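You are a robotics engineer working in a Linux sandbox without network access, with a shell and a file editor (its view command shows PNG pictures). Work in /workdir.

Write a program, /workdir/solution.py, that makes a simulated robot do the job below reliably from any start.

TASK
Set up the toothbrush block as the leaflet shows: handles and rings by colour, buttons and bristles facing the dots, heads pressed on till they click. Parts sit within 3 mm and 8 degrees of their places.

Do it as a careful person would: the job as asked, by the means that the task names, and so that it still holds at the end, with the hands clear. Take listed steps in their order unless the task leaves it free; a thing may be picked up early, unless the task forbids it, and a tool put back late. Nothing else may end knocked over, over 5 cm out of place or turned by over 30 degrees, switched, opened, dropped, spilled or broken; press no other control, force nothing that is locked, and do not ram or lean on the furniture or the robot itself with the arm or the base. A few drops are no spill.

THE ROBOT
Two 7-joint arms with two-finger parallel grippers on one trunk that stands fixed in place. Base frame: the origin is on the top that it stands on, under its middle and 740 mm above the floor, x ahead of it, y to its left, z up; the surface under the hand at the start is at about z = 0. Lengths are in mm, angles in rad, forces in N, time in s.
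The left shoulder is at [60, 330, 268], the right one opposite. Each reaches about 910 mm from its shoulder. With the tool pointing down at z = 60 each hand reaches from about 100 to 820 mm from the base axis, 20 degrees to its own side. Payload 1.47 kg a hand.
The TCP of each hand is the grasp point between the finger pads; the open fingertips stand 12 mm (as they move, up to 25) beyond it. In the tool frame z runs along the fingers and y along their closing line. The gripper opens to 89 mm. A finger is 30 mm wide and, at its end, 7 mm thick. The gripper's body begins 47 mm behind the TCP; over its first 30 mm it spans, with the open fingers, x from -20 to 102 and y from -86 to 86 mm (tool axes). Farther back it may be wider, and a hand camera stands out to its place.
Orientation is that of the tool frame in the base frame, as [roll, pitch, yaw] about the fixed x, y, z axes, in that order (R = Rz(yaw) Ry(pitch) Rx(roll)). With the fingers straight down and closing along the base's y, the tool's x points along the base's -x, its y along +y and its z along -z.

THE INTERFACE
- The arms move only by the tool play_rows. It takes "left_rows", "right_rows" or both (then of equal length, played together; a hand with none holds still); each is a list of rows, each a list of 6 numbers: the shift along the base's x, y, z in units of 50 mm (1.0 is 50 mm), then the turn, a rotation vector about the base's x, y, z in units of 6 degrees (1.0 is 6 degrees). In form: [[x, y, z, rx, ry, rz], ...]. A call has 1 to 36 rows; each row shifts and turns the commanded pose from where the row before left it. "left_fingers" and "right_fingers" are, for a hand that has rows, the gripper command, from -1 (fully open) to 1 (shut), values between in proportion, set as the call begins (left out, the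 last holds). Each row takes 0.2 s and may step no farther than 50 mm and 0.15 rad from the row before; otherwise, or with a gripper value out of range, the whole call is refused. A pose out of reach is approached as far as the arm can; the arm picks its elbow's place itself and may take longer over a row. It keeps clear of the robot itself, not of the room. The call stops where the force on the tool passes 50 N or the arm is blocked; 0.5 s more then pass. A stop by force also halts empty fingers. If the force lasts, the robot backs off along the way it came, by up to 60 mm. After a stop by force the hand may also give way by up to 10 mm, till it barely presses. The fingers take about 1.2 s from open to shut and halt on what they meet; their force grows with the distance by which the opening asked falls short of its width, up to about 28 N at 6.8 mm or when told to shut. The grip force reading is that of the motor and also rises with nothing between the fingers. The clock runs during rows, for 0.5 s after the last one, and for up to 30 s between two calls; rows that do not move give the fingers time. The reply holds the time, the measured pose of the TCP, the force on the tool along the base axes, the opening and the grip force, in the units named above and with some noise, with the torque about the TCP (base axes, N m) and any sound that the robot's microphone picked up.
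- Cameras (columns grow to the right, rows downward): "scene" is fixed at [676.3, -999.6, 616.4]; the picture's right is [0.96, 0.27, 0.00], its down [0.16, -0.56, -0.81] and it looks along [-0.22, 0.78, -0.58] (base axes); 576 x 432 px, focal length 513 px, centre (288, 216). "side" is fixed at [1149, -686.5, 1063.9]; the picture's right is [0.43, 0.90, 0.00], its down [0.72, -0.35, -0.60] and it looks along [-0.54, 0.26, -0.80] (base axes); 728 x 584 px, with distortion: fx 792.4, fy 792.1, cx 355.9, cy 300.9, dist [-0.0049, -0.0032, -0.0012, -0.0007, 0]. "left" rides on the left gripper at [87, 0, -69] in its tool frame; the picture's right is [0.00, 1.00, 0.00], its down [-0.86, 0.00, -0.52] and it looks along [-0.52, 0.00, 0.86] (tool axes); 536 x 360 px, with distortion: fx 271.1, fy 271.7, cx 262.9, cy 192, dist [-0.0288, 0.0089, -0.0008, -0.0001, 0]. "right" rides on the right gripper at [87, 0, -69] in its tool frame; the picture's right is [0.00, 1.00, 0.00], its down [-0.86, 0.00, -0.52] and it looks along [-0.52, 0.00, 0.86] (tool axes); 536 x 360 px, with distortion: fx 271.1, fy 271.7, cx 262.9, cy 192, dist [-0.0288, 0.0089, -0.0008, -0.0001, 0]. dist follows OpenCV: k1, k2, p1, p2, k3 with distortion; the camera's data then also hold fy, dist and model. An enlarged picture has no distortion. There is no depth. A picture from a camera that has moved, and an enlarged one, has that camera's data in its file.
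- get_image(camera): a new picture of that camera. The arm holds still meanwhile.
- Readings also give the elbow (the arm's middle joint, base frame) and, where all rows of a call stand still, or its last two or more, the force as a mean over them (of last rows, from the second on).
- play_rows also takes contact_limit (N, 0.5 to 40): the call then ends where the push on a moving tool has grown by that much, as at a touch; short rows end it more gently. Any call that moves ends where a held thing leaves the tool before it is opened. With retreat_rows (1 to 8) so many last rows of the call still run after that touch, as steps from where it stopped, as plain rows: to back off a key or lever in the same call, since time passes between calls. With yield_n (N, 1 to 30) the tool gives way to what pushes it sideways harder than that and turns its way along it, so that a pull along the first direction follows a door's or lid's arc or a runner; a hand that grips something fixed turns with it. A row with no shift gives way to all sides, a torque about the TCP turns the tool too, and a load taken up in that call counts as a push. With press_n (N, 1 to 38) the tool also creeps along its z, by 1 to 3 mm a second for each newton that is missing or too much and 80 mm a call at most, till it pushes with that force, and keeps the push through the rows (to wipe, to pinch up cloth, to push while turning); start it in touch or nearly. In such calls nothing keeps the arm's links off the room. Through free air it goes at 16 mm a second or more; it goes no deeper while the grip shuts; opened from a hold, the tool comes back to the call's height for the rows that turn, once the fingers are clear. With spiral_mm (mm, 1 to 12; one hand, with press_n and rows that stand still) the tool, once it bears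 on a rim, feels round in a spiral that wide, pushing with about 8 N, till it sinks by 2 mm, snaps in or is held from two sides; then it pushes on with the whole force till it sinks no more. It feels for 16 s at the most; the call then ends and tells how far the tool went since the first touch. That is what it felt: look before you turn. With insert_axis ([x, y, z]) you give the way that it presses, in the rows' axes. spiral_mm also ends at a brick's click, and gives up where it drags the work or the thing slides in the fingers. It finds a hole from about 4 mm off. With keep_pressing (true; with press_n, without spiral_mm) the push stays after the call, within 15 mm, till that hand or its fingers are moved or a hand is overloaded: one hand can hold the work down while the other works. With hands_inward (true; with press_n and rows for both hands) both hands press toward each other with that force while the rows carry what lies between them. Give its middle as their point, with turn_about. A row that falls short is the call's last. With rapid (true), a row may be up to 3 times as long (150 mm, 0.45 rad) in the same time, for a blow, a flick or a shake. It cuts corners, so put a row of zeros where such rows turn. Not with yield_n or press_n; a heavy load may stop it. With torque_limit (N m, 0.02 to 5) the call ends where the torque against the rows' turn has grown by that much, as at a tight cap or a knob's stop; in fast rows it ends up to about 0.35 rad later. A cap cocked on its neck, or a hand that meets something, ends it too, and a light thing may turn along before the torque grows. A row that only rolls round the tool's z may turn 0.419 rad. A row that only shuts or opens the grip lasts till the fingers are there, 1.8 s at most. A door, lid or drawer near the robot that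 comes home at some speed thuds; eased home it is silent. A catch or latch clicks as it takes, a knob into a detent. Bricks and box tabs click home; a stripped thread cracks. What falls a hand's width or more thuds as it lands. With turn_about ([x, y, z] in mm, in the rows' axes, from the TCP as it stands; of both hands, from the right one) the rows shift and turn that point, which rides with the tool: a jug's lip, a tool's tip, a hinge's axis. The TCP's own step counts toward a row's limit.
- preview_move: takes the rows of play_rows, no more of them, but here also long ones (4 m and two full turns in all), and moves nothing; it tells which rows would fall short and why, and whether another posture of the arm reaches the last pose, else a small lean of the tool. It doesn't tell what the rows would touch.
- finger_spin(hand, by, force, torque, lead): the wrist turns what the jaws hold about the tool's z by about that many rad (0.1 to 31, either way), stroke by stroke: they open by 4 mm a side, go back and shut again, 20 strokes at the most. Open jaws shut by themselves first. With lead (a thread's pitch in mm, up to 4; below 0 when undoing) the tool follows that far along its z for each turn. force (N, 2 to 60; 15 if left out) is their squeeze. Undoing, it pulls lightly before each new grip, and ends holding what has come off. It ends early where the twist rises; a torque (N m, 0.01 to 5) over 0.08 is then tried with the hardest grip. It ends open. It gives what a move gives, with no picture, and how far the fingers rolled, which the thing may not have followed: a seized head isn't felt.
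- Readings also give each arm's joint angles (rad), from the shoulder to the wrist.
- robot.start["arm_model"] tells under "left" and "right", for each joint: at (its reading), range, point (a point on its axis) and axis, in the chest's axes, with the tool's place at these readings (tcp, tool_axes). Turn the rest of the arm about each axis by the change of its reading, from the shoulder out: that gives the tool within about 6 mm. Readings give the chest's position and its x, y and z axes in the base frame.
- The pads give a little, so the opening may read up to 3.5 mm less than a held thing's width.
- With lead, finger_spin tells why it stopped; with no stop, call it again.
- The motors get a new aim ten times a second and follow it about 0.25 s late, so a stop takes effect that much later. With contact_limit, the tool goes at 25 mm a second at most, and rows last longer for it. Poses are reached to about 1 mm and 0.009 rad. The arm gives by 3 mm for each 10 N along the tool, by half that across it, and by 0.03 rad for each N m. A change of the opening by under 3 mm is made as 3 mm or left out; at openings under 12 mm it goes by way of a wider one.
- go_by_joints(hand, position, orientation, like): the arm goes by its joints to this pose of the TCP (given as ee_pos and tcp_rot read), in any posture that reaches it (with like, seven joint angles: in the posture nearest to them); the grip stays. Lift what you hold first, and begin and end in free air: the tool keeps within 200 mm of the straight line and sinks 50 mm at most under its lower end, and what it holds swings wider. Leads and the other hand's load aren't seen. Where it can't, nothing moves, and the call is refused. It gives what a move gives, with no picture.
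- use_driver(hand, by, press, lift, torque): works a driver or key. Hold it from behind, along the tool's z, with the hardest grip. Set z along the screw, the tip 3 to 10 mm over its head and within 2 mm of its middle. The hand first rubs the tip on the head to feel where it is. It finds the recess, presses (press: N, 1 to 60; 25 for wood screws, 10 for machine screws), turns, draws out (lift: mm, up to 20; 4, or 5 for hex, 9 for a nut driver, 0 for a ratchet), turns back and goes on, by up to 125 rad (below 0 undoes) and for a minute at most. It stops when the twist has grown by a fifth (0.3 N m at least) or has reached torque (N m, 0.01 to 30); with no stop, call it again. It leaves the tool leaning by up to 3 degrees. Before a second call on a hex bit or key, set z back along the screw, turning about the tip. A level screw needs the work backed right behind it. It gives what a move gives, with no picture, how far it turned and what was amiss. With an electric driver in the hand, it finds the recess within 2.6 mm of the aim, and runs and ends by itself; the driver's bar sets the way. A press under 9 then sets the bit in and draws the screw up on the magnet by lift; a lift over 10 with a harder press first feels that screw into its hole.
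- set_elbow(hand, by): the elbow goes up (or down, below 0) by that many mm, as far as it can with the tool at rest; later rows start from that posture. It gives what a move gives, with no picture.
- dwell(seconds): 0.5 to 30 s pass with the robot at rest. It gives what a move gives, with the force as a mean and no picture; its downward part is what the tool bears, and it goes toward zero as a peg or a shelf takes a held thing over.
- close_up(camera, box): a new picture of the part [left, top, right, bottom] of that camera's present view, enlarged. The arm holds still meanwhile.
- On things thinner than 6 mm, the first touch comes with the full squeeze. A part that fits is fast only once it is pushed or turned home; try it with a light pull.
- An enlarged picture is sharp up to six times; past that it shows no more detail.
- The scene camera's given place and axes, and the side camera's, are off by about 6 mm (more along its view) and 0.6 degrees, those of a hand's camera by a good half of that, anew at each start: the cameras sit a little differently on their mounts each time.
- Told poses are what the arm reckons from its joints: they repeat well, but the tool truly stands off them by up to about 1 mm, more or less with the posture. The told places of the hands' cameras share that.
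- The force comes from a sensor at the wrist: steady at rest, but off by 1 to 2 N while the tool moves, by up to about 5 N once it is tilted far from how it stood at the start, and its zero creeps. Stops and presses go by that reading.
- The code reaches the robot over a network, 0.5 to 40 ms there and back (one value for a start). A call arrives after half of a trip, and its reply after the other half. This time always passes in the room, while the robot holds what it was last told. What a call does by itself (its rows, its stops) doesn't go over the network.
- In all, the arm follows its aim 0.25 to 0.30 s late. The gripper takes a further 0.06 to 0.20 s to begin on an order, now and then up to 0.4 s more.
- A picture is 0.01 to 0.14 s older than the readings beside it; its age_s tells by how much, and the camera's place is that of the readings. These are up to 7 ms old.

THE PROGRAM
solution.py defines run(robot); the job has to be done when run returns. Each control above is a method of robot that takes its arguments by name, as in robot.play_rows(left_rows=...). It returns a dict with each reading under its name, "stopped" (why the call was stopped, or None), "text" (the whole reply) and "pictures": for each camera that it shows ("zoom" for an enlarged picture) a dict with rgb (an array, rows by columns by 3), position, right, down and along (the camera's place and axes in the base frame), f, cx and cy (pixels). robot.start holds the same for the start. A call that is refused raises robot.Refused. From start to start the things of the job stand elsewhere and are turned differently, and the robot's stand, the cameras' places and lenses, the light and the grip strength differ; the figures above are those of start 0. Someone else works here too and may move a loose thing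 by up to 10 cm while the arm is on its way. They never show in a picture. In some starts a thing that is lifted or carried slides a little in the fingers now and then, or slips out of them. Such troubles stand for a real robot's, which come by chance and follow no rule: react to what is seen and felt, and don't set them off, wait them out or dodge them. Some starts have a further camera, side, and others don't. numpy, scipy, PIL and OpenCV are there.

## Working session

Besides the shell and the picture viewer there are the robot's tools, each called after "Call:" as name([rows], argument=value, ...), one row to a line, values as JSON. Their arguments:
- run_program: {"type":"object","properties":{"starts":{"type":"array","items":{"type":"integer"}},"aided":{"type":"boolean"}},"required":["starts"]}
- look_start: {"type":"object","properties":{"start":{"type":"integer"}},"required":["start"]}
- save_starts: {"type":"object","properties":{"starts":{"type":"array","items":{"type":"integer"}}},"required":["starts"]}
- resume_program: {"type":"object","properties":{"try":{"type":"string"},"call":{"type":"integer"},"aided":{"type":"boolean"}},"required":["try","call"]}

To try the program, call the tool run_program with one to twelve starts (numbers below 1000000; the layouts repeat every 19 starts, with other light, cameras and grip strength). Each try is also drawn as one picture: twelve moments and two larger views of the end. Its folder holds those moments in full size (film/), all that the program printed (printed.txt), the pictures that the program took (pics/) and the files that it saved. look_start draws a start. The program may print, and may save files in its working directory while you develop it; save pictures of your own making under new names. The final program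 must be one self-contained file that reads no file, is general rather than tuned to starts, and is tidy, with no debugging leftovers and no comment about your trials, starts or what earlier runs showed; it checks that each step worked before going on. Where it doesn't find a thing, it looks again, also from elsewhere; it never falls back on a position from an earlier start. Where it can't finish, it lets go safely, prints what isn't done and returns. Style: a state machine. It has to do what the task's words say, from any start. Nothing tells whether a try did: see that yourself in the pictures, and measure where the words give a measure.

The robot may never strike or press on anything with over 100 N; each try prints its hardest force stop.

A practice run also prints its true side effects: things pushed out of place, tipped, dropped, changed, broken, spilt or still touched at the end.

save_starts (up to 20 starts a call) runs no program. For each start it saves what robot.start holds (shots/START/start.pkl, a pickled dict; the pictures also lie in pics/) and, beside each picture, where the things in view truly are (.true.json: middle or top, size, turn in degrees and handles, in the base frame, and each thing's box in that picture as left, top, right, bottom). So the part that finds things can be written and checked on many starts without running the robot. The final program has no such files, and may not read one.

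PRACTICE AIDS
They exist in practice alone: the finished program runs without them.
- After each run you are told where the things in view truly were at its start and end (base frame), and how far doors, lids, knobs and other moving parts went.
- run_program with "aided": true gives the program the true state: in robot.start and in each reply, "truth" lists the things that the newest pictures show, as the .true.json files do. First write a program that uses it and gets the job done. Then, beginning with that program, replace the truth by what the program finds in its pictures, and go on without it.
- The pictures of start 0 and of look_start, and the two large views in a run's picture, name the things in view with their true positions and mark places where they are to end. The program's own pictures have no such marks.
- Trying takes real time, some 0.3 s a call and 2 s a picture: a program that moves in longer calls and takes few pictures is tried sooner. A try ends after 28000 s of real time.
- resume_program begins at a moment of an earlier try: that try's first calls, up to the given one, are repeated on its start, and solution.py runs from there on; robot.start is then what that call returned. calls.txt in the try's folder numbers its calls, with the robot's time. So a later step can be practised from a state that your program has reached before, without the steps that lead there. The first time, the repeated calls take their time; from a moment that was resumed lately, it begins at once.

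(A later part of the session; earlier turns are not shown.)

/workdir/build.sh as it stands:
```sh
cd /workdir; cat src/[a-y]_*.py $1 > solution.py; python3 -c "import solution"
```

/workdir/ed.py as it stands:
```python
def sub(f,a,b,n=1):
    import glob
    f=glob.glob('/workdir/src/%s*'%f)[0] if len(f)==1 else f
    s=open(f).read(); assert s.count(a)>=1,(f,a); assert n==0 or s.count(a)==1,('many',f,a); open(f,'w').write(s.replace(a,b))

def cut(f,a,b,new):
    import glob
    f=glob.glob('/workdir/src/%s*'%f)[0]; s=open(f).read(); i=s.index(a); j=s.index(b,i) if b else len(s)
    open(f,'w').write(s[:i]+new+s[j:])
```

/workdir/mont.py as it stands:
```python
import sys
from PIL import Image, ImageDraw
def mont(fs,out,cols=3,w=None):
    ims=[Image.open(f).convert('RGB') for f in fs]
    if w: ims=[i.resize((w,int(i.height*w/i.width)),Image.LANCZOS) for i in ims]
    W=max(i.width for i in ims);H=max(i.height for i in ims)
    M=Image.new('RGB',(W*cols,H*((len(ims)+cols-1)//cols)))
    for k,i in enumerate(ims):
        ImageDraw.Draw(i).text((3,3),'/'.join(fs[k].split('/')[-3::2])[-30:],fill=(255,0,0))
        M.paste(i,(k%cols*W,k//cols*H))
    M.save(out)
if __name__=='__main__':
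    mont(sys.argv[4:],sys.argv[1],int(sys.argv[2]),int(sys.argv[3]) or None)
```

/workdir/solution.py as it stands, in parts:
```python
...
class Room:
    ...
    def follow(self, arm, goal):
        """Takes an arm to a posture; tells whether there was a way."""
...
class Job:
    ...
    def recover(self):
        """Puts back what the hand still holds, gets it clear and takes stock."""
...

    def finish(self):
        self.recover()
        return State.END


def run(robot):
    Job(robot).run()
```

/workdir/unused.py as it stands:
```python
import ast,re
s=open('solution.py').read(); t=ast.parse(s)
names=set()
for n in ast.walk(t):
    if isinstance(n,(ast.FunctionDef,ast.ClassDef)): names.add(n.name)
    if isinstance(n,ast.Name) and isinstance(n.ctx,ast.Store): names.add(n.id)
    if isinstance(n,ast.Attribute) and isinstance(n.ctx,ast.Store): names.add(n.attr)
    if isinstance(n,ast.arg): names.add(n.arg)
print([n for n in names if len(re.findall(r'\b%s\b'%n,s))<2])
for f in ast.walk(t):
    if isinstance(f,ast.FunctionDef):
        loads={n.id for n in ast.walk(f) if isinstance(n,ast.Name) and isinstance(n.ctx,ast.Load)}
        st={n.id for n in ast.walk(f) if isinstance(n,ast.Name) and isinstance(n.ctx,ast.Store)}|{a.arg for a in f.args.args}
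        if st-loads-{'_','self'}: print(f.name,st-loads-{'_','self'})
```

Call:
run_program(starts=[154,155,156,157,158,159,160,161,162,163,164,165])

```text
start 154: the program ran to its end; ended at 917 s after 500 calls; force stops 0; side effects: none; picture: runs/048_start154/film.png
truly, at the start (base frame, mm): toothbrush block middle [343.0, -192.0, 15.0], turned -180.0 degrees; teal toothbrush handle middle [98.0, -128.0, 79.0], turned -3.0 degrees; teal marker ring middle [533.0, -468.0, 13.0], turned 27.0 degrees; brush cover middle [570.0, -228.0, 18.0], turned 7.0 degrees; pink toothbrush handle middle [109.0, 20.0, 79.0], turned -82.0 degrees; pink marker ring middle [564.0, -369.0, 3.0], turned -98.0 degrees; brush cover middle [477.0, -497.0, 18.0], turned -110.0 degrees; rinsing beaker middle [321.0, -454.0, 43.0], turned -107.0 degrees; mint toothpaste tube middle [188.0, -105.0, 65.0], turned 91.0 degrees; brush head middle [434.0, -350.0, 44.0], turned -75.0 degrees; brush head middle [470.0, -386.0, 44.0], turned -10.0 degrees; leaflet middle [577.0, 20.0, 133.0], turned -54.0 degrees
truly, at the end (base frame, mm): toothbrush block middle [343.0, -192.0, 15.0], turned -180.0 degrees; teal toothbrush handle middle [442.0, -191.0, 86.0], turned -179.0 degrees; teal marker ring middle [442.0, -191.0, 142.0], turned 179.0 degrees; brush cover middle [379.0, -192.0, 198.0], turned 37.0 degrees; pink toothbrush handle middle [379.0, -192.0, 86.0], turned -180.0 degrees; pink marker ring middle [380.0, -192.0, 142.0], turned -76.0 degrees; brush cover middle [442.0, -191.0, 198.0], turned -52.0 degrees; rinsing beaker middle [256.0, -192.0, 50.0], turned 84.0 degrees; mint toothpaste tube middle [322.0, -192.0, 72.0], turned -180.0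 degrees; brush head middle [379.0, -191.0, 179.0], turned 180.0 degrees; brush head middle [442.0, -191.0, 179.0], turned 180.0 degrees; leaflet middle [577.0, 20.0, 133.0], turned -54.0 degrees
The block is set up.

start 155: the program ran to its end; ended at 1342 s after 729 calls; force stops 0; side effects: none; picture: runs/048_start155/film.png
truly, at the start (base frame, mm): toothbrush block middle [319.0, 182.0, 15.0], turned -112.0 degrees; teal toothbrush handle middle [193.0, 241.0, 79.0], turned -64.0 degrees; teal marker ring middle [90.0, -165.0, 3.0], turned -118.0 degrees; brush cover middle [436.0, -113.0, 18.0], turned -118.0 degrees; pink toothbrush handle middle [227.0, 396.0, 79.0], turned -112.0 degrees; pink marker ring middle [100.0, -214.0, 3.0], turned 7.0 degrees; brush cover middle [322.0, -311.0, 18.0], turned 176.0 degrees; rinsing beaker middle [157.0, 43.0, 43.0], turned 35.0 degrees; mint toothpaste tube middle [241.0, 455.0, 65.0], turned -104.0 degrees; brush head middle [209.0, -55.0, 44.0], turned -120.0 degrees; brush head middle [209.0, -105.0, 44.0], turned -55.0 degrees; leaflet middle [554.0, 268.0, 133.0], turned -88.0 degrees
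truly, at the end (base frame, mm): toothbrush block middle [319.0, 182.0, 15.0], turned -112.0 degrees; teal toothbrush handle middle [357.0, 272.0, 86.0], turned -115.0 degrees; teal marker ring middle [357.0, 272.0, 142.0], turned 169.0 degrees; brush cover middle [356.0, 273.0, 198.0], turned -45.0 degrees; pink toothbrush handle middle [333.0, 216.0, 86.0], turned -113.0 degrees; pink marker ring middle [333.0, 217.0, 142.0], turned -81.0 degrees; brush cover middle [333.0, 216.0, 198.0], turned -128.0 degrees; rinsing beaker middle [285.0, 101.0, 50.0], turned 16.0 degrees; mint toothpaste tube middle [310.0, 162.0, 72.0], turned 68.0 degrees; brush head middle [332.0, 217.0, 179.0], turned -114.0 degrees; brush head middle [356.0, 273.0, 179.0], turned -115.0 degrees; leaflet middle [554.0, 268.0, 133.0], turned -88.0 degrees
PICK: the pink handle is not where it was expected
PICK: the beaker is not where it was expected
The block is set up.

start 156: the program ran to its end; ended at 1011 s after 566 calls; force stops 0; side effects: none; picture: runs/048_start156/film.png
truly, at the start (base frame, mm): toothbrush block middle [348.0, 162.0, 15.0], turned 167.0 degrees; teal toothbrush handle middle [421.0, 325.0, 79.0], turned -98.0 degrees; teal marker ring middle [70.0, 189.0, 3.0], turned 128.0 degrees; brush cover middle [184.0, -7.0, 18.0], turned -149.0 degrees; pink toothbrush handle middle [526.0, 268.0, 79.0], turned -159.0 degrees; pink marker ring middle [121.0, -45.0, 3.0], turned -65.0 degrees; brush cover middle [281.0, -11.0, 18.0], turned 94.0 degrees; rinsing beaker middle [108.0, -129.0, 43.0], turned 15.0 degrees; mint toothpaste tube middle [300.0, 428.0, 65.0], turned 30.0 degrees; brush head middle [180.0, 96.0, 44.0], turned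 -165.0 degrees; brush head middle [144.0, 60.0, 44.0], turned -100.0 degrees; leaflet middle [555.0, -2.0, 133.0], turned -137.0 degrees
truly, at the end (base frame, mm): toothbrush block middle [348.0, 162.0, 15.0], turned 167.0 degrees; teal toothbrush handle middle [444.0, 140.0, 86.0], turned 165.0 degrees; teal marker ring middle [444.0, 140.0, 142.0], turned -178.0 degrees; brush cover middle [383.0, 154.0, 198.0], turned -112.0 degrees; pink toothbrush handle middle [383.0, 154.0, 86.0], turned 168.0 degrees; pink marker ring middle [383.0, 154.0, 142.0], turned -101.0 degrees; brush cover middle [444.0, 141.0, 198.0], turned 141.0 degrees; rinsing beaker middle [262.0, 181.0, 50.0], turned -97.0 degrees; mint toothpaste tube middle [326.0, 167.0, 72.0], turned 168.0 degrees; brush head middle [383.0, 154.0, 179.0], turned 167.0 degrees; brush head middle [444.0, 141.0, 179.0], turned 167.0 degrees; leaflet middle [555.0, -2.0, 133.0], turned -137.0 degrees
The block is set up.

start 157: the program ran to its end; ended at 950 s after 531 calls; force stops 0; side effects: none; picture: runs/048_start157/film.png
truly, at the start (base frame, mm): toothbrush block middle [301.0, -307.0, 15.0], turned 40.0 degrees; teal toothbrush handle middle [159.0, -174.0, 79.0], turned 15.0 degrees; teal marker ring middle [552.0, -552.0, 13.0], turned -130.0 degrees; brush cover middle [337.0, -413.0, 18.0], turned 97.0 degrees; pink toothbrush handle middle [95.0, -132.0, 79.0], turned -83.0 degrees; pink marker ring middle [412.0, -684.0, 3.0], turned 116.0 degrees; brush cover middle [698.0, -366.0, 18.0], turned 32.0 degrees; rinsing beaker middle [577.0, -690.0, 43.0], turned 63.0 degrees; mint toothpaste tube middle [261.0, -92.0, 65.0], turned -59.0 degrees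; brush head middle [469.0, -456.0, 44.0], turned -75.0 degrees; brush head middle [505.0, -492.0, 44.0], turned -10.0 degrees; leaflet middle [532.0, -91.0, 133.0], turned -62.0 degrees
truly, at the end (base frame, mm): toothbrush block middle [301.0, -307.0, 15.0], turned 40.0 degrees; teal toothbrush handle middle [225.0, -370.0, 86.0], turned 39.0 degrees; teal marker ring middle [226.0, -370.0, 142.0], turned -91.0 degrees; brush cover middle [225.0, -370.0, 199.0], turned 107.0 degrees; pink toothbrush handle middle [273.0, -330.0, 86.0], turned 39.0 degrees; pink marker ring middle [274.0, -330.0, 142.0], turned 161.0 degrees; brush cover middle [273.0, -330.0, 198.0], turned 148.0 degrees; rinsing beaker middle [370.0, -251.0, 50.0], turned 135.0 degrees; mint toothpaste tube middle [318.0, -293.0, 72.0], turned -140.0 degrees; brush head middle [226.0, -371.0, 179.0], turned 38.0 degrees; brush head middle [274.0, -331.0, 179.0], turned 39.0 degrees; leaflet middle [532.0, -91.0, 133.0], turned -62.0 degrees
The block is set up.

start 158: the program ran to its end; ended at 917 s after 508 calls; force stops 0; side effects: none; picture: runs/048_start158/film.png
truly, at the start (base frame, mm): toothbrush block middle [358.0, -178.0, 15.0], turned -51.0 degrees; teal toothbrush handle middle [134.0, -93.0, 79.0], turned -49.0 degrees; teal marker ring middle [397.0, -438.0, 3.0], turned 35.0 degrees; brush cover middle [640.0, -344.0, 18.0], turned 106.0 degrees; pink toothbrush handle middle [129.0, -184.0, 79.0], turned -67.0 degrees; pink marker ring middle [620.0, -433.0, 3.0], turned -25.0 degrees; brush cover middle [485.0, -172.0, 18.0], turned -156.0 degrees; rinsing beaker middle [552.0, -249.0, 43.0], turned -163.0 degrees; mint toothpaste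 tube middle [207.0, -41.0, 65.0], turned -68.0 degrees; brush head middle [470.0, -385.0, 44.0], turned -75.0 degrees; brush head middle [506.0, -421.0, 44.0], turned -10.0 degrees; leaflet middle [573.0, 19.0, 133.0], turned -34.0 degrees
truly, at the end (base frame, mm): toothbrush block middle [358.0, -178.0, 15.0], turned -51.0 degrees; teal toothbrush handle middle [296.0, -101.0, 86.0], turned -50.0 degrees; teal marker ring middle [297.0, -101.0, 142.0], turned 95.0 degrees; brush cover middle [336.0, -149.0, 198.0], turned 82.0 degrees; pink toothbrush handle middle [335.0, -149.0, 86.0], turned -52.0 degrees; pink marker ring middle [336.0, -149.0, 142.0], turned -37.0 degrees; brush cover middle [297.0, -101.0, 198.0], turned -59.0 degrees; rinsing beaker middle [413.0, -247.0, 50.0], turned 135.0 degrees; mint toothpaste tube middle [371.0, -195.0, 72.0], turned 129.0 degrees; brush head middle [335.0, -150.0, 179.0], turned -50.0 degrees; brush head middle [296.0, -102.0, 179.0], turned -49.0 degrees; leaflet middle [573.0, 19.0, 133.0], turned -34.0 degrees
The block is set up.

start 159: the program ran to its end; ended at 1076 s after 613 calls; force stops 0; side effects: none; picture: runs/048_start159/film.png
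truly, at the start (base frame, mm): toothbrush block middle [306.0, 354.0, 15.0], turned 163.0 degrees; teal toothbrush handle middle [458.0, 477.0, 79.0], turned -99.0 degrees; teal marker ring middle [110.0, 61.0, 13.0], turned -131.0 degrees; brush cover middle [20.0, 189.0, 18.0], turned -1.0 degrees; pink toothbrush handle middle [500.0, 430.0, 79.0], turned -141.0 degrees; pink marker ring middle [42.0, 69.0, 9.0], turned -9.0 degrees; brush cover middle [314.0, -2.0, 18.0], turned 70.0 degrees; rinsing beaker middle [166.0, 241.0, 43.0], turned 147.0 degrees; mint toothpaste tube middle [360.0, 531.0, 65.0], turned 128.0 degrees; brush head middle [180.0, 167.0, 44.0], turned -165.0 degrees; brush head middle [144.0, 131.0, 44.0], turned -100.0 degrees; leaflet middle [594.0, 185.0, 133.0], turned -144.0 degrees
truly, at the end (base frame, mm): toothbrush block middle [306.0, 354.0, 15.0], turned 163.0 degrees; teal toothbrush handle middle [399.0, 326.0, 86.0], turned 163.0 degrees; teal marker ring middle [400.0, 326.0, 142.0], turned -147.0 degrees; brush cover middle [340.0, 343.0, 198.0], turned 121.0 degrees; pink toothbrush handle middle [340.0, 343.0, 86.0], turned 163.0 degrees; pink marker ring middle [340.0, 343.0, 142.0], turned -138.0 degrees; brush cover middle [399.0, 326.0, 199.0], turned 117.0 degrees; rinsing beaker middle [222.0, 380.0, 50.0], turned -40.0 degrees; mint toothpaste tube middle [284.0, 360.0, 72.0], turned -17.0 degrees; brush head middle [340.0, 344.0, 179.0], turned 160.0 degrees; brush head middle [399.0, 326.0, 179.0], turned 161.0 degrees; leaflet middle [594.0, 185.0, 133.0], turned -144.0 degrees
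PICK: the pink ring is not where it was expected
PICK: the beaker is not where it was expected
The block is set up.

start 160: the program ran to its end; ended at 1130 s after 597 calls; force stops 0; side effects: none; picture: runs/048_start160/film.png
truly, at the start (base frame, mm): toothbrush block middle [431.0, -253.0, 15.0], turned 144.0 degrees; teal toothbrush handle middle [207.0, -257.0, 79.0], turned -34.0 degrees; teal marker ring middle [751.0, -400.0, 3.0], turned -60.0 degrees; brush cover middle [331.0, -365.0, 18.0], turned -2.0 degrees; pink toothbrush handle middle [273.0, -148.0, 79.0], turned -39.0 degrees; pink marker ring middle [687.0, -497.0, 3.0], turned 152.0 degrees; brush cover middle [419.0, -558.0, 18.0], turned 140.0 degrees; rinsing beaker middle [379.0, -453.0, 43.0], turned -128.0 degrees; mint toothpaste tube middle [153.0, -81.0, 65.0], turned -74.0 degrees; brush head middle [505.0, -421.0, 44.0], turned -75.0 degrees; brush head middle [541.0, -457.0, 44.0], turned -10.0 degrees; leaflet middle [588.0, -40.0, 133.0], turned -51.0 degrees
truly, at the end (base frame, mm): toothbrush block middle [431.0, -253.0, 15.0], turned 144.0 degrees; teal toothbrush handle middle [512.0, -310.0, 86.0], turned 143.0 degrees; teal marker ring middle [512.0, -310.0, 142.0], turned -46.0 degrees; brush cover middle [511.0, -310.0, 199.0], turned -72.0 degrees; pink toothbrush handle middle [461.0, -274.0, 86.0], turned 144.0 degrees; pink marker ring middle [461.0, -274.0, 142.0], turned 158.0 degrees; brush cover middle [461.0, -274.0, 198.0], turned 165.0 degrees; rinsing beaker middle [360.0, -201.0, 50.0], turned 38.0 degrees; mint toothpaste tube middle [413.0, -240.0, 72.0], turned -35.0 degrees; brush head middle [461.0, -274.0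, 179.0], turned 143.0 degrees; brush head middle [512.0, -309.0, 179.0], turned 143.0 degrees; leaflet middle [588.0, -40.0, 133.0], turned -51.0 degrees
PLACE: the pink brush's head is not where it was expected
The block is set up.

start 161: the program ran to its end; ended at 895 s after 513 calls; force stops 0; side effects: none; picture: runs/048_start161/film.png
truly, at the start (base frame, mm): toothbrush block middle [375.0, 230.0, 15.0], turned 54.0 degrees; teal toothbrush handle middle [529.0, 337.0, 79.0], turned -73.0 degrees; teal marker ring middle [100.0, 176.0, 3.0], turned 20.0 degrees; brush cover middle [248.0, 39.0, 18.0], turned 9.0 degrees; pink toothbrush handle middle [587.0, 290.0, 79.0], turned -180.0 degrees; pink marker ring middle [175.0, -58.0, 3.0], turned 104.0 degrees; brush cover middle [34.0, 141.0, 18.0], turned 110.0 degrees; rinsing beaker middle [243.0, -134.0, 43.0], turned -6.0 degrees; mint toothpaste tube middle [687.0, 354.0, 65.0], turned 71.0 degrees; brush head middle [180.0, 96.0, 44.0], turned -165.0 degrees; brush head middle [144.0, 60.0, 44.0], turned -100.0 degrees; leaflet middle [629.0, 35.0, 133.0], turned -141.0 degrees
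truly, at the end (base frame, mm): toothbrush block middle [375.0, 230.0, 15.0], turned 54.0 degrees; teal toothbrush handle middle [316.0, 150.0, 86.0], turned 54.0 degrees; teal marker ring middle [317.0, 150.0, 142.0], turned 114.0 degrees; brush cover middle [317.0, 150.0, 198.0], turned 85.0 degrees; pink toothbrush handle middle [353.0, 201.0, 86.0], turned 55.0 degrees; pink marker ring middle [354.0, 201.0, 142.0], turned 170.0 degrees; brush cover middle [354.0, 200.0, 198.0], turned -66.0 degrees; rinsing beaker middle [428.0, 301.0, 50.0], turned 115.0 degrees; mint toothpaste tube middle [388.0, 248.0, 72.0], turned -126.0 degrees; brush head middle [354.0, 200.0, 179.0], turned 56.0 degrees; brush head middle [317.0, 150.0, 179.0], turned 54.0 degrees; leaflet middle [629.0, 35.0, 133.0], turned -141.0 degrees
The block is set up.

start 162: the program ran to its end; ended at 914 s after 526 calls; force stops 0; side effects: none; picture: runs/048_start162/film.png
truly, at the start (base frame, mm): toothbrush block middle [397.0, -308.0, 15.0], turned -3.0 degrees; teal toothbrush handle middle [194.0, -132.0, 79.0], turned -44.0 degrees; teal marker ring middle [577.0, -473.0, 13.0], turned -41.0 degrees; brush cover middle [526.0, -551.0, 18.0], turned 57.0 degrees; pink toothbrush handle middle [103.0, -102.0, 79.0], turned -89.0 degrees; pink marker ring middle [584.0, -625.0, 3.0], turned -52.0 degrees; brush cover middle [789.0, -516.0, 18.0], turned 98.0 degrees; rinsing beaker middle [692.0, -497.0, 43.0], turned 35.0 degrees; mint toothpaste tube middle [396.0, -77.0, 65.0], turned -98.0 degrees; brush head middle [505.0, -421.0, 44.0], turned -75.0 degrees; brush head middle [541.0, -457.0, 44.0], turned -10.0 degrees; leaflet middle [612.0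, -60.0, 133.0], turned -50.0 degrees
truly, at the end (base frame, mm): toothbrush block middle [397.0, -308.0, 15.0], turned -3.0 degrees; teal toothbrush handle middle [299.0, -304.0, 86.0], turned -4.0 degrees; teal marker ring middle [300.0, -304.0, 142.0], turned -137.0 degrees; brush cover middle [300.0, -304.0, 198.0], turned 95.0 degrees; pink toothbrush handle middle [361.0, -306.0, 86.0], turned -5.0 degrees; pink marker ring middle [361.0, -306.0, 142.0], turned -13.0 degrees; brush cover middle [361.0, -307.0, 198.0], turned 114.0 degrees; rinsing beaker middle [485.0, -312.0, 50.0], turned 52.0 degrees; mint toothpaste tube middle [419.0, -310.0, 72.0], turned 178.0 degrees; brush head middle [361.0, -307.0, 179.0], turned -5.0 degrees; brush head middle [299.0, -304.0, 179.0], turned -3.0 degrees
The block is set up.

start 163: the program ran to its end; ended at 1107 s after 619 calls; force stops 0; side effects: none; picture: runs/048_start163/film.png
truly, at the start (base frame, mm): toothbrush block middle [287.0, -203.0, 15.0], turned 152.0 degrees; teal toothbrush handle middle [187.0, 9.0, 79.0], turned -38.0 degrees; teal marker ring middle [460.0, -378.0, 3.0], turned 173.0 degrees; brush cover middle [665.0, -324.0, 18.0], turned 59.0 degrees; pink toothbrush handle middle [95.0, -15.0, 79.0], turned -82.0 degrees; pink marker ring middle [368.0, -532.0, 3.0], turned -34.0 degrees; brush cover middle [492.0, -211.0, 18.0], turned -147.0 degrees; rinsing beaker middle [265.0, -455.0, 43.0], turned 56.0 degrees; mint toothpaste tube middle [125.0, 122.0, 65.0], turned -117.0 degrees; brush head middle [399.0, -385.0, 44.0], turned -75.0 degrees; brush head middle [435.0, -421.0, 44.0], turned -10.0 degrees; leaflet middle [510.0, -30.0, 133.0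], turned -46.0 degrees
truly, at the end (base frame, mm): toothbrush block middle [287.0, -203.0, 15.0], turned 152.0 degrees; teal toothbrush handle middle [373.0, -249.0, 86.0], turned 153.0 degrees; teal marker ring middle [373.0, -249.0, 142.0], turned -34.0 degrees; brush cover middle [319.0, -220.0, 198.0], turned 52.0 degrees; pink toothbrush handle middle [319.0, -220.0, 86.0], turned 154.0 degrees; pink marker ring middle [319.0, -220.0, 142.0], turned -48.0 degrees; brush cover middle [374.0, -249.0, 198.0], turned -35.0 degrees; rinsing beaker middle [208.0, -162.0, 50.0], turned -127.0 degrees; mint toothpaste tube middle [267.0, -193.0, 72.0], turned -28.0 degrees; brush head middle [374.0, -248.0, 179.0], turned 153.0 degrees; brush head middle [319.0, -219.0, 179.0], turned 153.0 degrees; leaflet middle [510.0, -30.0, 133.0], turned -46.0 degrees
PICK: the pink ring is not where it was expected
The block is set up.

start 164: the program ran to its end; ended at 979 s after 551 calls; force stops 0; side effects: none; picture: runs/048_start164/film.png
truly, at the start (base frame, mm): toothbrush block middle [352.0, -176.0, 15.0], turned -110.0 degrees; teal toothbrush handle middle [177.0, -137.0, 79.0], turned -28.0 degrees; teal marker ring middle [391.0, -420.0, 3.0], turned 25.0 degrees; brush cover middle [552.0, -240.0, 18.0], turned -154.0 degrees; pink toothbrush handle middle [125.0, 20.0, 79.0], turned -84.0 degrees; pink marker ring middle [598.0, -481.0, 13.0], turned -154.0 degrees; brush cover middle [285.0, -352.0, 18.0], turned -150.0 degrees; rinsing beaker middle [757.0, -433.0, 43.0], turned 54.0 degrees; mint toothpaste tube middle [112.0, -50.0, 65.0], turned -50.0 degrees; brush head middle [470.0, -385.0, 44.0], turned -75.0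 degrees; brush head middle [506.0, -421.0, 44.0], turned -10.0 degrees; leaflet middle [584.0, 14.0, 133.0], turned -47.0 degrees
truly, at the end (base frame, mm): toothbrush block middle [352.0, -176.0, 15.0], turned -110.0 degrees; teal toothbrush handle middle [387.0, -84.0, 86.0], turned -108.0 degrees; teal marker ring middle [387.0, -84.0, 142.0], turned 7.0 degrees; brush cover middle [366.0, -143.0, 198.0], turned -118.0 degrees; pink toothbrush handle middle [365.0, -143.0, 86.0], turned -112.0 degrees; pink marker ring middle [365.0, -142.0, 142.0], turned -154.0 degrees; brush cover middle [387.0, -84.0, 198.0], turned -108.0 degrees; rinsing beaker middle [323.0, -259.0, 50.0], turned 164.0 degrees; mint toothpaste tube middle [346.0, -197.0, 72.0], turned -110.0 degrees; brush head middle [365.0, -142.0, 179.0], turned -112.0 degrees; brush head middle [386.0, -84.0, 179.0], turned -108.0 degrees; leaflet middle [584.0, 14.0, 133.0], turned -47.0 degrees
The block is set up.

start 165: the program ran to its end; ended at 980 s after 556 calls; force stops 0; side effects: none; picture: runs/048_start165/film.png
truly, at the start (base frame, mm): toothbrush block middle [332.0, -217.0, 15.0], turned -44.0 degrees; teal toothbrush handle middle [175.0, -222.0, 79.0], turned -37.0 degrees; teal marker ring middle [417.0, -376.0, 3.0], turned -29.0 degrees; brush cover middle [657.0, -600.0, 18.0], turned -93.0 degrees; pink toothbrush handle middle [288.0, -9.0, 79.0], turned -84.0 degrees; pink marker ring middle [640.0, -481.0, 3.0], turned 90.0 degrees; brush cover middle [429.0, -98.0, 18.0], turned -43.0 degrees; rinsing beaker middle [666.0, -276.0, 43.0], turned -46.0 degrees; mint toothpaste tube middle [213.0, 92.0, 65.0], turned -175.0 degrees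; brush head middle [470.0, -385.0, 44.0], turned -75.0 degrees; brush head middle [506.0, -421.0, 44.0], turned -10.0 degrees; leaflet middle [571.0, 19.0, 133.0], turned -45.0 degrees
truly, at the end (base frame, mm): toothbrush block middle [332.0, -217.0, 15.0], turned -44.0 degrees; teal toothbrush handle middle [261.0, -148.0, 86.0], turned -44.0 degrees; teal marker ring middle [261.0, -148.0, 142.0], turned 58.0 degrees; brush cover middle [307.0, -191.0, 198.0], turned -82.0 degrees; pink toothbrush handle middle [306.0, -192.0, 86.0], turned -43.0 degrees; pink marker ring middle [306.0, -192.0, 142.0], turned 106.0 degrees; brush cover middle [262.0, -148.0, 198.0], turned -6.0 degrees; rinsing beaker middle [395.0, -279.0, 50.0], turned -99.0 degrees; mint toothpaste tube middle [347.0, -233.0, 72.0], turned 137.0 degrees; brush head middle [261.0, -149.0, 179.0], turned -45.0 degrees; brush head middle [306.0, -192.0, 179.0], turned -45.0 degrees; leaflet middle [571.0, 19.0, 133.0], turned -45.0 degrees
PICK: the teal brush's cover is not where it was expected
The block is set up.
```

```bash
cd /workdir && cp solution.py solution_048.py && cp -r src src_048 && cmp solution.py runs/048_start154/solution.py && cat > t74.py <<'E'
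import numpy as np
# block(x,y,yaw) | teal handle, ring, head, cover | pink handle, ring, head, cover | tube | beaker
D={154:"343 -192 -180|442 -191 -179|442 -191|442 -191 180|442 -191|379 -192 -180|380 -192|379 -191 180|379 -192|322 -192 -180|256 -192",
155:"319 182 -112|357 272 -115|357 272|356 273 -115|356 273|333 216 -113|333 217|332 217 -114|333 216|310 162 68|285 101",
156:"348 162 167|444 140 165|444 140|444 141 167|444 141|383 154 168|383 154|383 154 167|383 154|326 167 168|262 181",
157:"301 -307 40|225 -370 39|226 -370|226 -371 38|225 -370|273 -330 39|274 -330|274 -331 39|273 -330|318 -293 -140|370 -251",
158:"358 -178 -51|296 -101 -50|297 -101|296 -102 -49|297 -101|335 -149 -52|336 -149|335 -150 -50|336 -149|371 -195 129|413 -247",
159:"306 354 163|399 326 163|400 326|399 326 161|399 326|340 343 163|340 343|340 344 160|340 343|284 360 -17|222 380",
160:"431 -253 144|512 -310 143|512 -310|512 -309 143|511 -310|461 -274 144|461 -274|461 -274 143|461 -274|413 -240 -35|360 -201",
161:"375 230 54|316 150 54|317 150|317 150 54|317 150|353 201 55|354 201|354 200 56|354 200|388 248 -126|428 301",
162:"397 -308 -3|299 -304 -4|300 -304|299 -304 -3|300 -304|361 -306 -5|361 -306|361 -307 -5|361 -307|419 -310 178|485 -312",
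163:"287 -203 152|373 -249 153|373 -249|374 -248 153|374 -249|319 -220 154|319 -220|319 -219 153|319 -220|267 -193 -28|208 -162",
164:"352 -176 -110|387 -84 -108|387 -84|386 -84 -108|387 -84|365 -143 -112|365 -142|365 -142 -112|366 -143|346 -197 -110|323 -259",
165:"332 -217 -44|261 -148 -44|261 -148|261 -149 -45|262 -148|306 -192 -43|306 -192|306 -192 -45|307 -191|347 -233 137|395 -279"}
for s,t in D.items():
    b,*P=[np.array(x.split(),float) for x in t.split('|')]; u=np.array([np.cos(np.radians(b[2])),np.sin(np.radians(b[2]))])
    d=[np.linalg.norm(p[:2]-b[:2]-x*u) for p,x in zip(P,[-98]*4+[-36]*4+[22,88])]
    a=[abs((p[2]-b[2]+per/2)%per-per/2) for p,per in zip(P,[360]*8+[180,0]) if len(p)>2]
    print(s,'worst %.1f mm, %.0f deg'%(max(d),max(a)))
E
python3 t74.py; for s in 155 159 160 163 165; do echo $s; awk '{printf "%s", ($4=="play_rows"?".":$4=="close_up"?"Z":$4=="get_image"?"W":"j")} NR%100==0{printf "\n"}' runs/048_start$s/calls.txt; echo; done
```

```text
154 worst 1.4 mm, 1 deg
155 worst 1.7 mm, 3 deg
156 worst 1.2 mm, 2 deg
157 worst 1.7 mm, 2 deg
158 worst 1.2 mm, 2 deg
159 worst 1.1 mm, 3 deg
160 worst 2.3 mm, 1 deg
161 worst 1.6 mm, 2 deg
162 worst 1.4 mm, 2 deg
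163 worst 1.3 mm, 2 deg
164 worst 1.9 mm, 2 deg
165 worst 1.3 mm, 1 deg
155
..WWWWjjjZjZjZjZjWZZZZZZZZZZZZZZZZjjWZZZZjjWZjjWZZZZZZZZZZZZjjjWZjjjjZjZjZjZjWjjjjjZjZjjZjj.Z.Z.....
....j.ZZ.ZZ..........jZjZjZjZjZj.Z.Z.........ZjjjZjjZjjjjjZjZjZZZZjjjjjjZjWjWjWjZjZjZjjZjZjjZj.Z.Z..
......jjj.ZZ......jjZjZjZj.Z.Z.......jj.ZZ.ZZ..........jZjZjZjjZjjj.Z.Z.......jj.Z.Z......jZjZjjZjjZ
jjjjjjjjj.Z.Z.......jj.Z.Z.....jjjjjjjjZjZjjZjjZj.Z.Z.......jj.ZZ.ZZ..........jZjZj.Z...............
........jZjZjjZjZjjZjZj.Z.Z......j.ZZ.ZZ...........jZjjZjj.Z......................jZjjZjjZjZj.Z.Z...
........jZjjZjjZjZjjZjjZjj.Z.Z......jj.ZZ.ZZ..........jjZjjZjjjjjZjjZj.Z.Z..........jj.ZZ.ZZ........
..jjjjjjjjZjZjjjZjZj.Z.Z.......jjj.ZZ.ZZ..........jZjZjZjZj.Z.Z.........ZjZjZZjWZZjZjZj.Z.Z........j
.ZZ.ZZ........jZjZZZZjjZZ....
159
..WWWWjjZjZjZjZjWZZZZZZZZZZZZZjjWZZZZZjjWZjjWZZjjWjjjZjZj.Z.Z......j.ZZ.ZZ.........jZjZjZjZj.Z.Z....
.......j.ZZ.ZZ......jZjZjjZjZj.Z.Z...........jj.Z.Z......jZjZjjjjZjjjZjjjj.Z.Z...........jjjjZZZjjjZ
jjjZjjZZjZZjjWZjZjjZj.Z.Z...........jjj.Z.Z.....jZjZjjZjZj.Z.Z......jj.ZZ.ZZ...........jZjZj.Z......
...........jZjZjjZjZjjZjZj.Z.Z...........jj.ZZ.ZZ...........jZjjZjj.Z...............................
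..jZjjZjjZjjjZjjjZjZj.Z.Z........j.ZZ.ZZ......jZjZjjZjjZj.Z.Z........jjj.ZZ.ZZ........jZjjZjjZjZj.Z.
Z.......j.ZZ.ZZ..........jZjjZjZjZj.Z.Z....jjjZZjjZjZjjWZZZZjZjZj.Z.Z........jjjj.ZZ.ZZ..........jZj
ZjZjZZZjZ....
160
..WWWWjjjZjZjZjZjWZZZZZZZZZZZZZZjWjjWZjjWjjZjjZj.Z.Z.......j.ZZ.ZZ..........jZjZj.Z.Z.........jZjZjZ
jZjZjZj.Z.Z......j.ZZ.ZZ..........jZjZjjZjZjj.Z.Z.......jj.Z.Z.........jZjZjZjZj.Z.Z.........jj.Z.Z.
....jZjZjZjZj.Z.Z.......j.ZZ.ZZ...........jZjZj.Z.................jZjZjZjZjZjjZjj.Z.Z......j....ZZjj
ZjjZjZjjZjZjWZZZZZZZZjZjjZjj..........jZjjZjj.Z.Z.........jj.ZZ......jZjZjj.Z.Z.......j.ZZ.ZZ.......
....jZjjZjjjZjZj.Z...............jZjjjZjjZjZjZjZj.Z.Z.......j.ZZ.ZZ.....jZjjZjZjZj.Z.Z......j.ZZ.ZZ.
.........jZjZjZjZj.Z.Z.......jj.ZZ.ZZ..........jZjjZjjZjZj.Z.Z.......j.ZZ.ZZ.....jZjZZZZjjjZZ....
163
..WWWWjjjZjZjZjZjWZZZZZZZZZZZZjjWZZjjWZZZjjWjjjZjZj.Z.Z......jj.ZZ.ZZ.......jZjZjjjZjjZjZjZjZjZj.Z.Z
......jj.ZZ.ZZ........jZjZj.Z.Z.............jZjZjZjZj.Z.Z........j.Z.Z.....jZjZjZjZj.Z.Z...........j
jZZjjjjjZjZjjZjjZjjjZjjjjjZjZZZjZjZZjjWZjZjZj.Z.Z........jj.Z.Z.....jZjZjZjZj.Z.Z......j.ZZ.ZZ......
jZjZj.Z.Z..........jZjZjjZjZj.Z.....................jZjZjjZjZjZjZj.Z.Z........jj.ZZ.ZZ...........jZj
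jZj.Z.........................jZjjjZjjZjjjZjZjZjj.Z.Z...........j.ZZ.ZZ........jZjjjZjZjZj.Z.Z......
jj.ZZ.ZZ..........jZjjZjjZjZjj.Z.Z...........jj.ZZ.ZZ......jZjZjjZjZj.Z.Z...........jj.ZZ.ZZ........
..jZjZZZjZjjjZZ....
165
..WWWWjjjZjZjZjZjWZZZZZZZZZZZZZZjjWZZZZjWjjjZjZjjZjjjZjj.Z.Z........j.ZZ.ZZ.....jZjZjZjZj.Z.Z......j
.ZZ.ZZ..........jZjZjZjZj.Z.Z.......j.Z.Z.........jZjZjjZjjZj.Z.Z......jj.Z.Z..........jZjZjZjZj.Z.Z
........j.ZZ.ZZ...........jZjZj.Z........................jZjZjjZjZjjZjZj.Z.Z.......j.ZZ.ZZ..........
.jjZjjjZj.Z................jZjjjZjjZjZjZjZj.Z.Z....ZjZjjjjZjZjjZjjZjjZjjjjZjjjZjZjjjjWZjjjjZjZj.Z.Z.
.......j.ZZ.ZZ.....jZjjZjjZjZj.Z.Z.......jj.ZZ.ZZ..........jZjjjZjjZjjZjj.Z.Z..........jj.ZZ.ZZ.....
....jZjZjjZjZj.Z.Z........jj.ZZ.ZZ.....jZjZZZjZjjjZZ....
```

View /workdir/runs/048_start160/film.png

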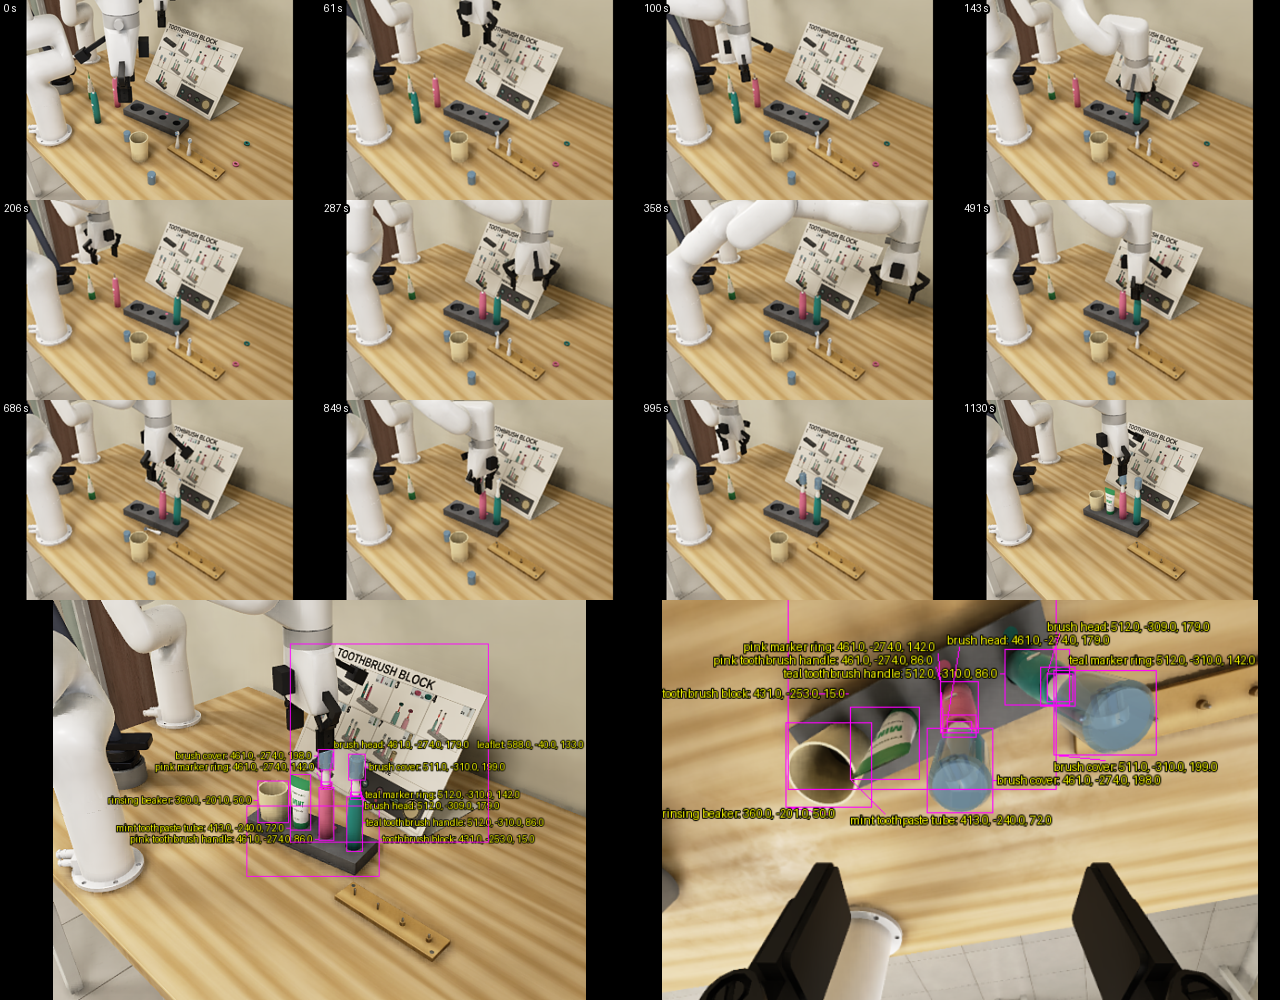

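```bash
cd /workdir && python3 - <<'E'
from ed import *
sub('g','''    def finish(self):
        self.recover()
''','''    def finish(self):
        """Lets go, and takes the arm away from the work."""
        self.recover()
        if self.arm is not None:
            self.room.follow(self.arm, self.arm.rest)
''')
E
sh build.sh; awk 'length>120' solution.py; python3 unused.py; grep -n -i "truth\|trial\|debug\|pickle\|open(\|print(\|earlier run\|TODO" solution.py; grep -n "  # " solution.py | sed 's/.*  # //' | tr '\n' ';' | cut -c1-3000
python3 mont.py pics/m.png 4 400 $(ls runs/048_start159/pics/*.png | awk -F'[/_]' '$5>=524 && $5<=541' | tail -4) $(ls runs/048_start165/pics/*.png | awk -F'[/_]' '$5>=333 && $5<=347' | tail -4)
```

```text
['__post_init__']
likely_attitudes {'row'}
1656:                print(f"{state.name}: {trouble}")
1659:        print("Not done: " + ", ".join(undone) if undone else "The block is set up.")
of that point;of the part there;from the fingertips to that point;of that point along the tool's x;the one azimuth, with its opposite, that the tool's x may have;by which the fingers stand wider than the part on their way to it;of the tool about its z, for a hold that only serves to move a part that lies;a paint, and a point that always shows it;the step of a search for it;the turn about its axis after which it looks the same; 0 for any;the best one first;the way it goes down into or over its seat;the share by which it gets thinner between the pads;x and radius;where ring and head sit on a handle;a head's way home, and where a cover sits on it;z toward a part's front;the leaflet's face, y up the page;what it goes in or on;its place in the frame of that;None while it is not known;of one that is lost: its seat is the first place to look at;of one that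 is lost: the solids that may still be there;the places where a closer look did not bear it out;its pose comes from a hunt, so the next search is a survey;a hand's camera in its tool frame;the block under it is as cool as a white part;the share of the outline that lies on edges of the picture;how well the colours agree;the share of the outline that is in sight;the count of edges that speak for the pose, less those against it;the least sharpness in any one view;by how much one view may disagree with the others, along its camera's axes;fingers and loads pass over loose things at this height;the camera's true pose in its told one;its camera is overexposed;the thing in the fingers;its pose in the tool frame;the opening at which it was taken;the last postures that it came by, the latest first;the posture in which it waits for the other arm;the tool's pose in the part's frame;the postures from which the hand goes straight down;None where the part is only set down on the table, to be taken anew;the part's goal in the frame of that base;plans that did not get the part into its seat; like ones are put last;from where, and which way, parts have been dragged;for one part;the turn that the part still needs to be rid of;it can only be gone together with its handle;
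```

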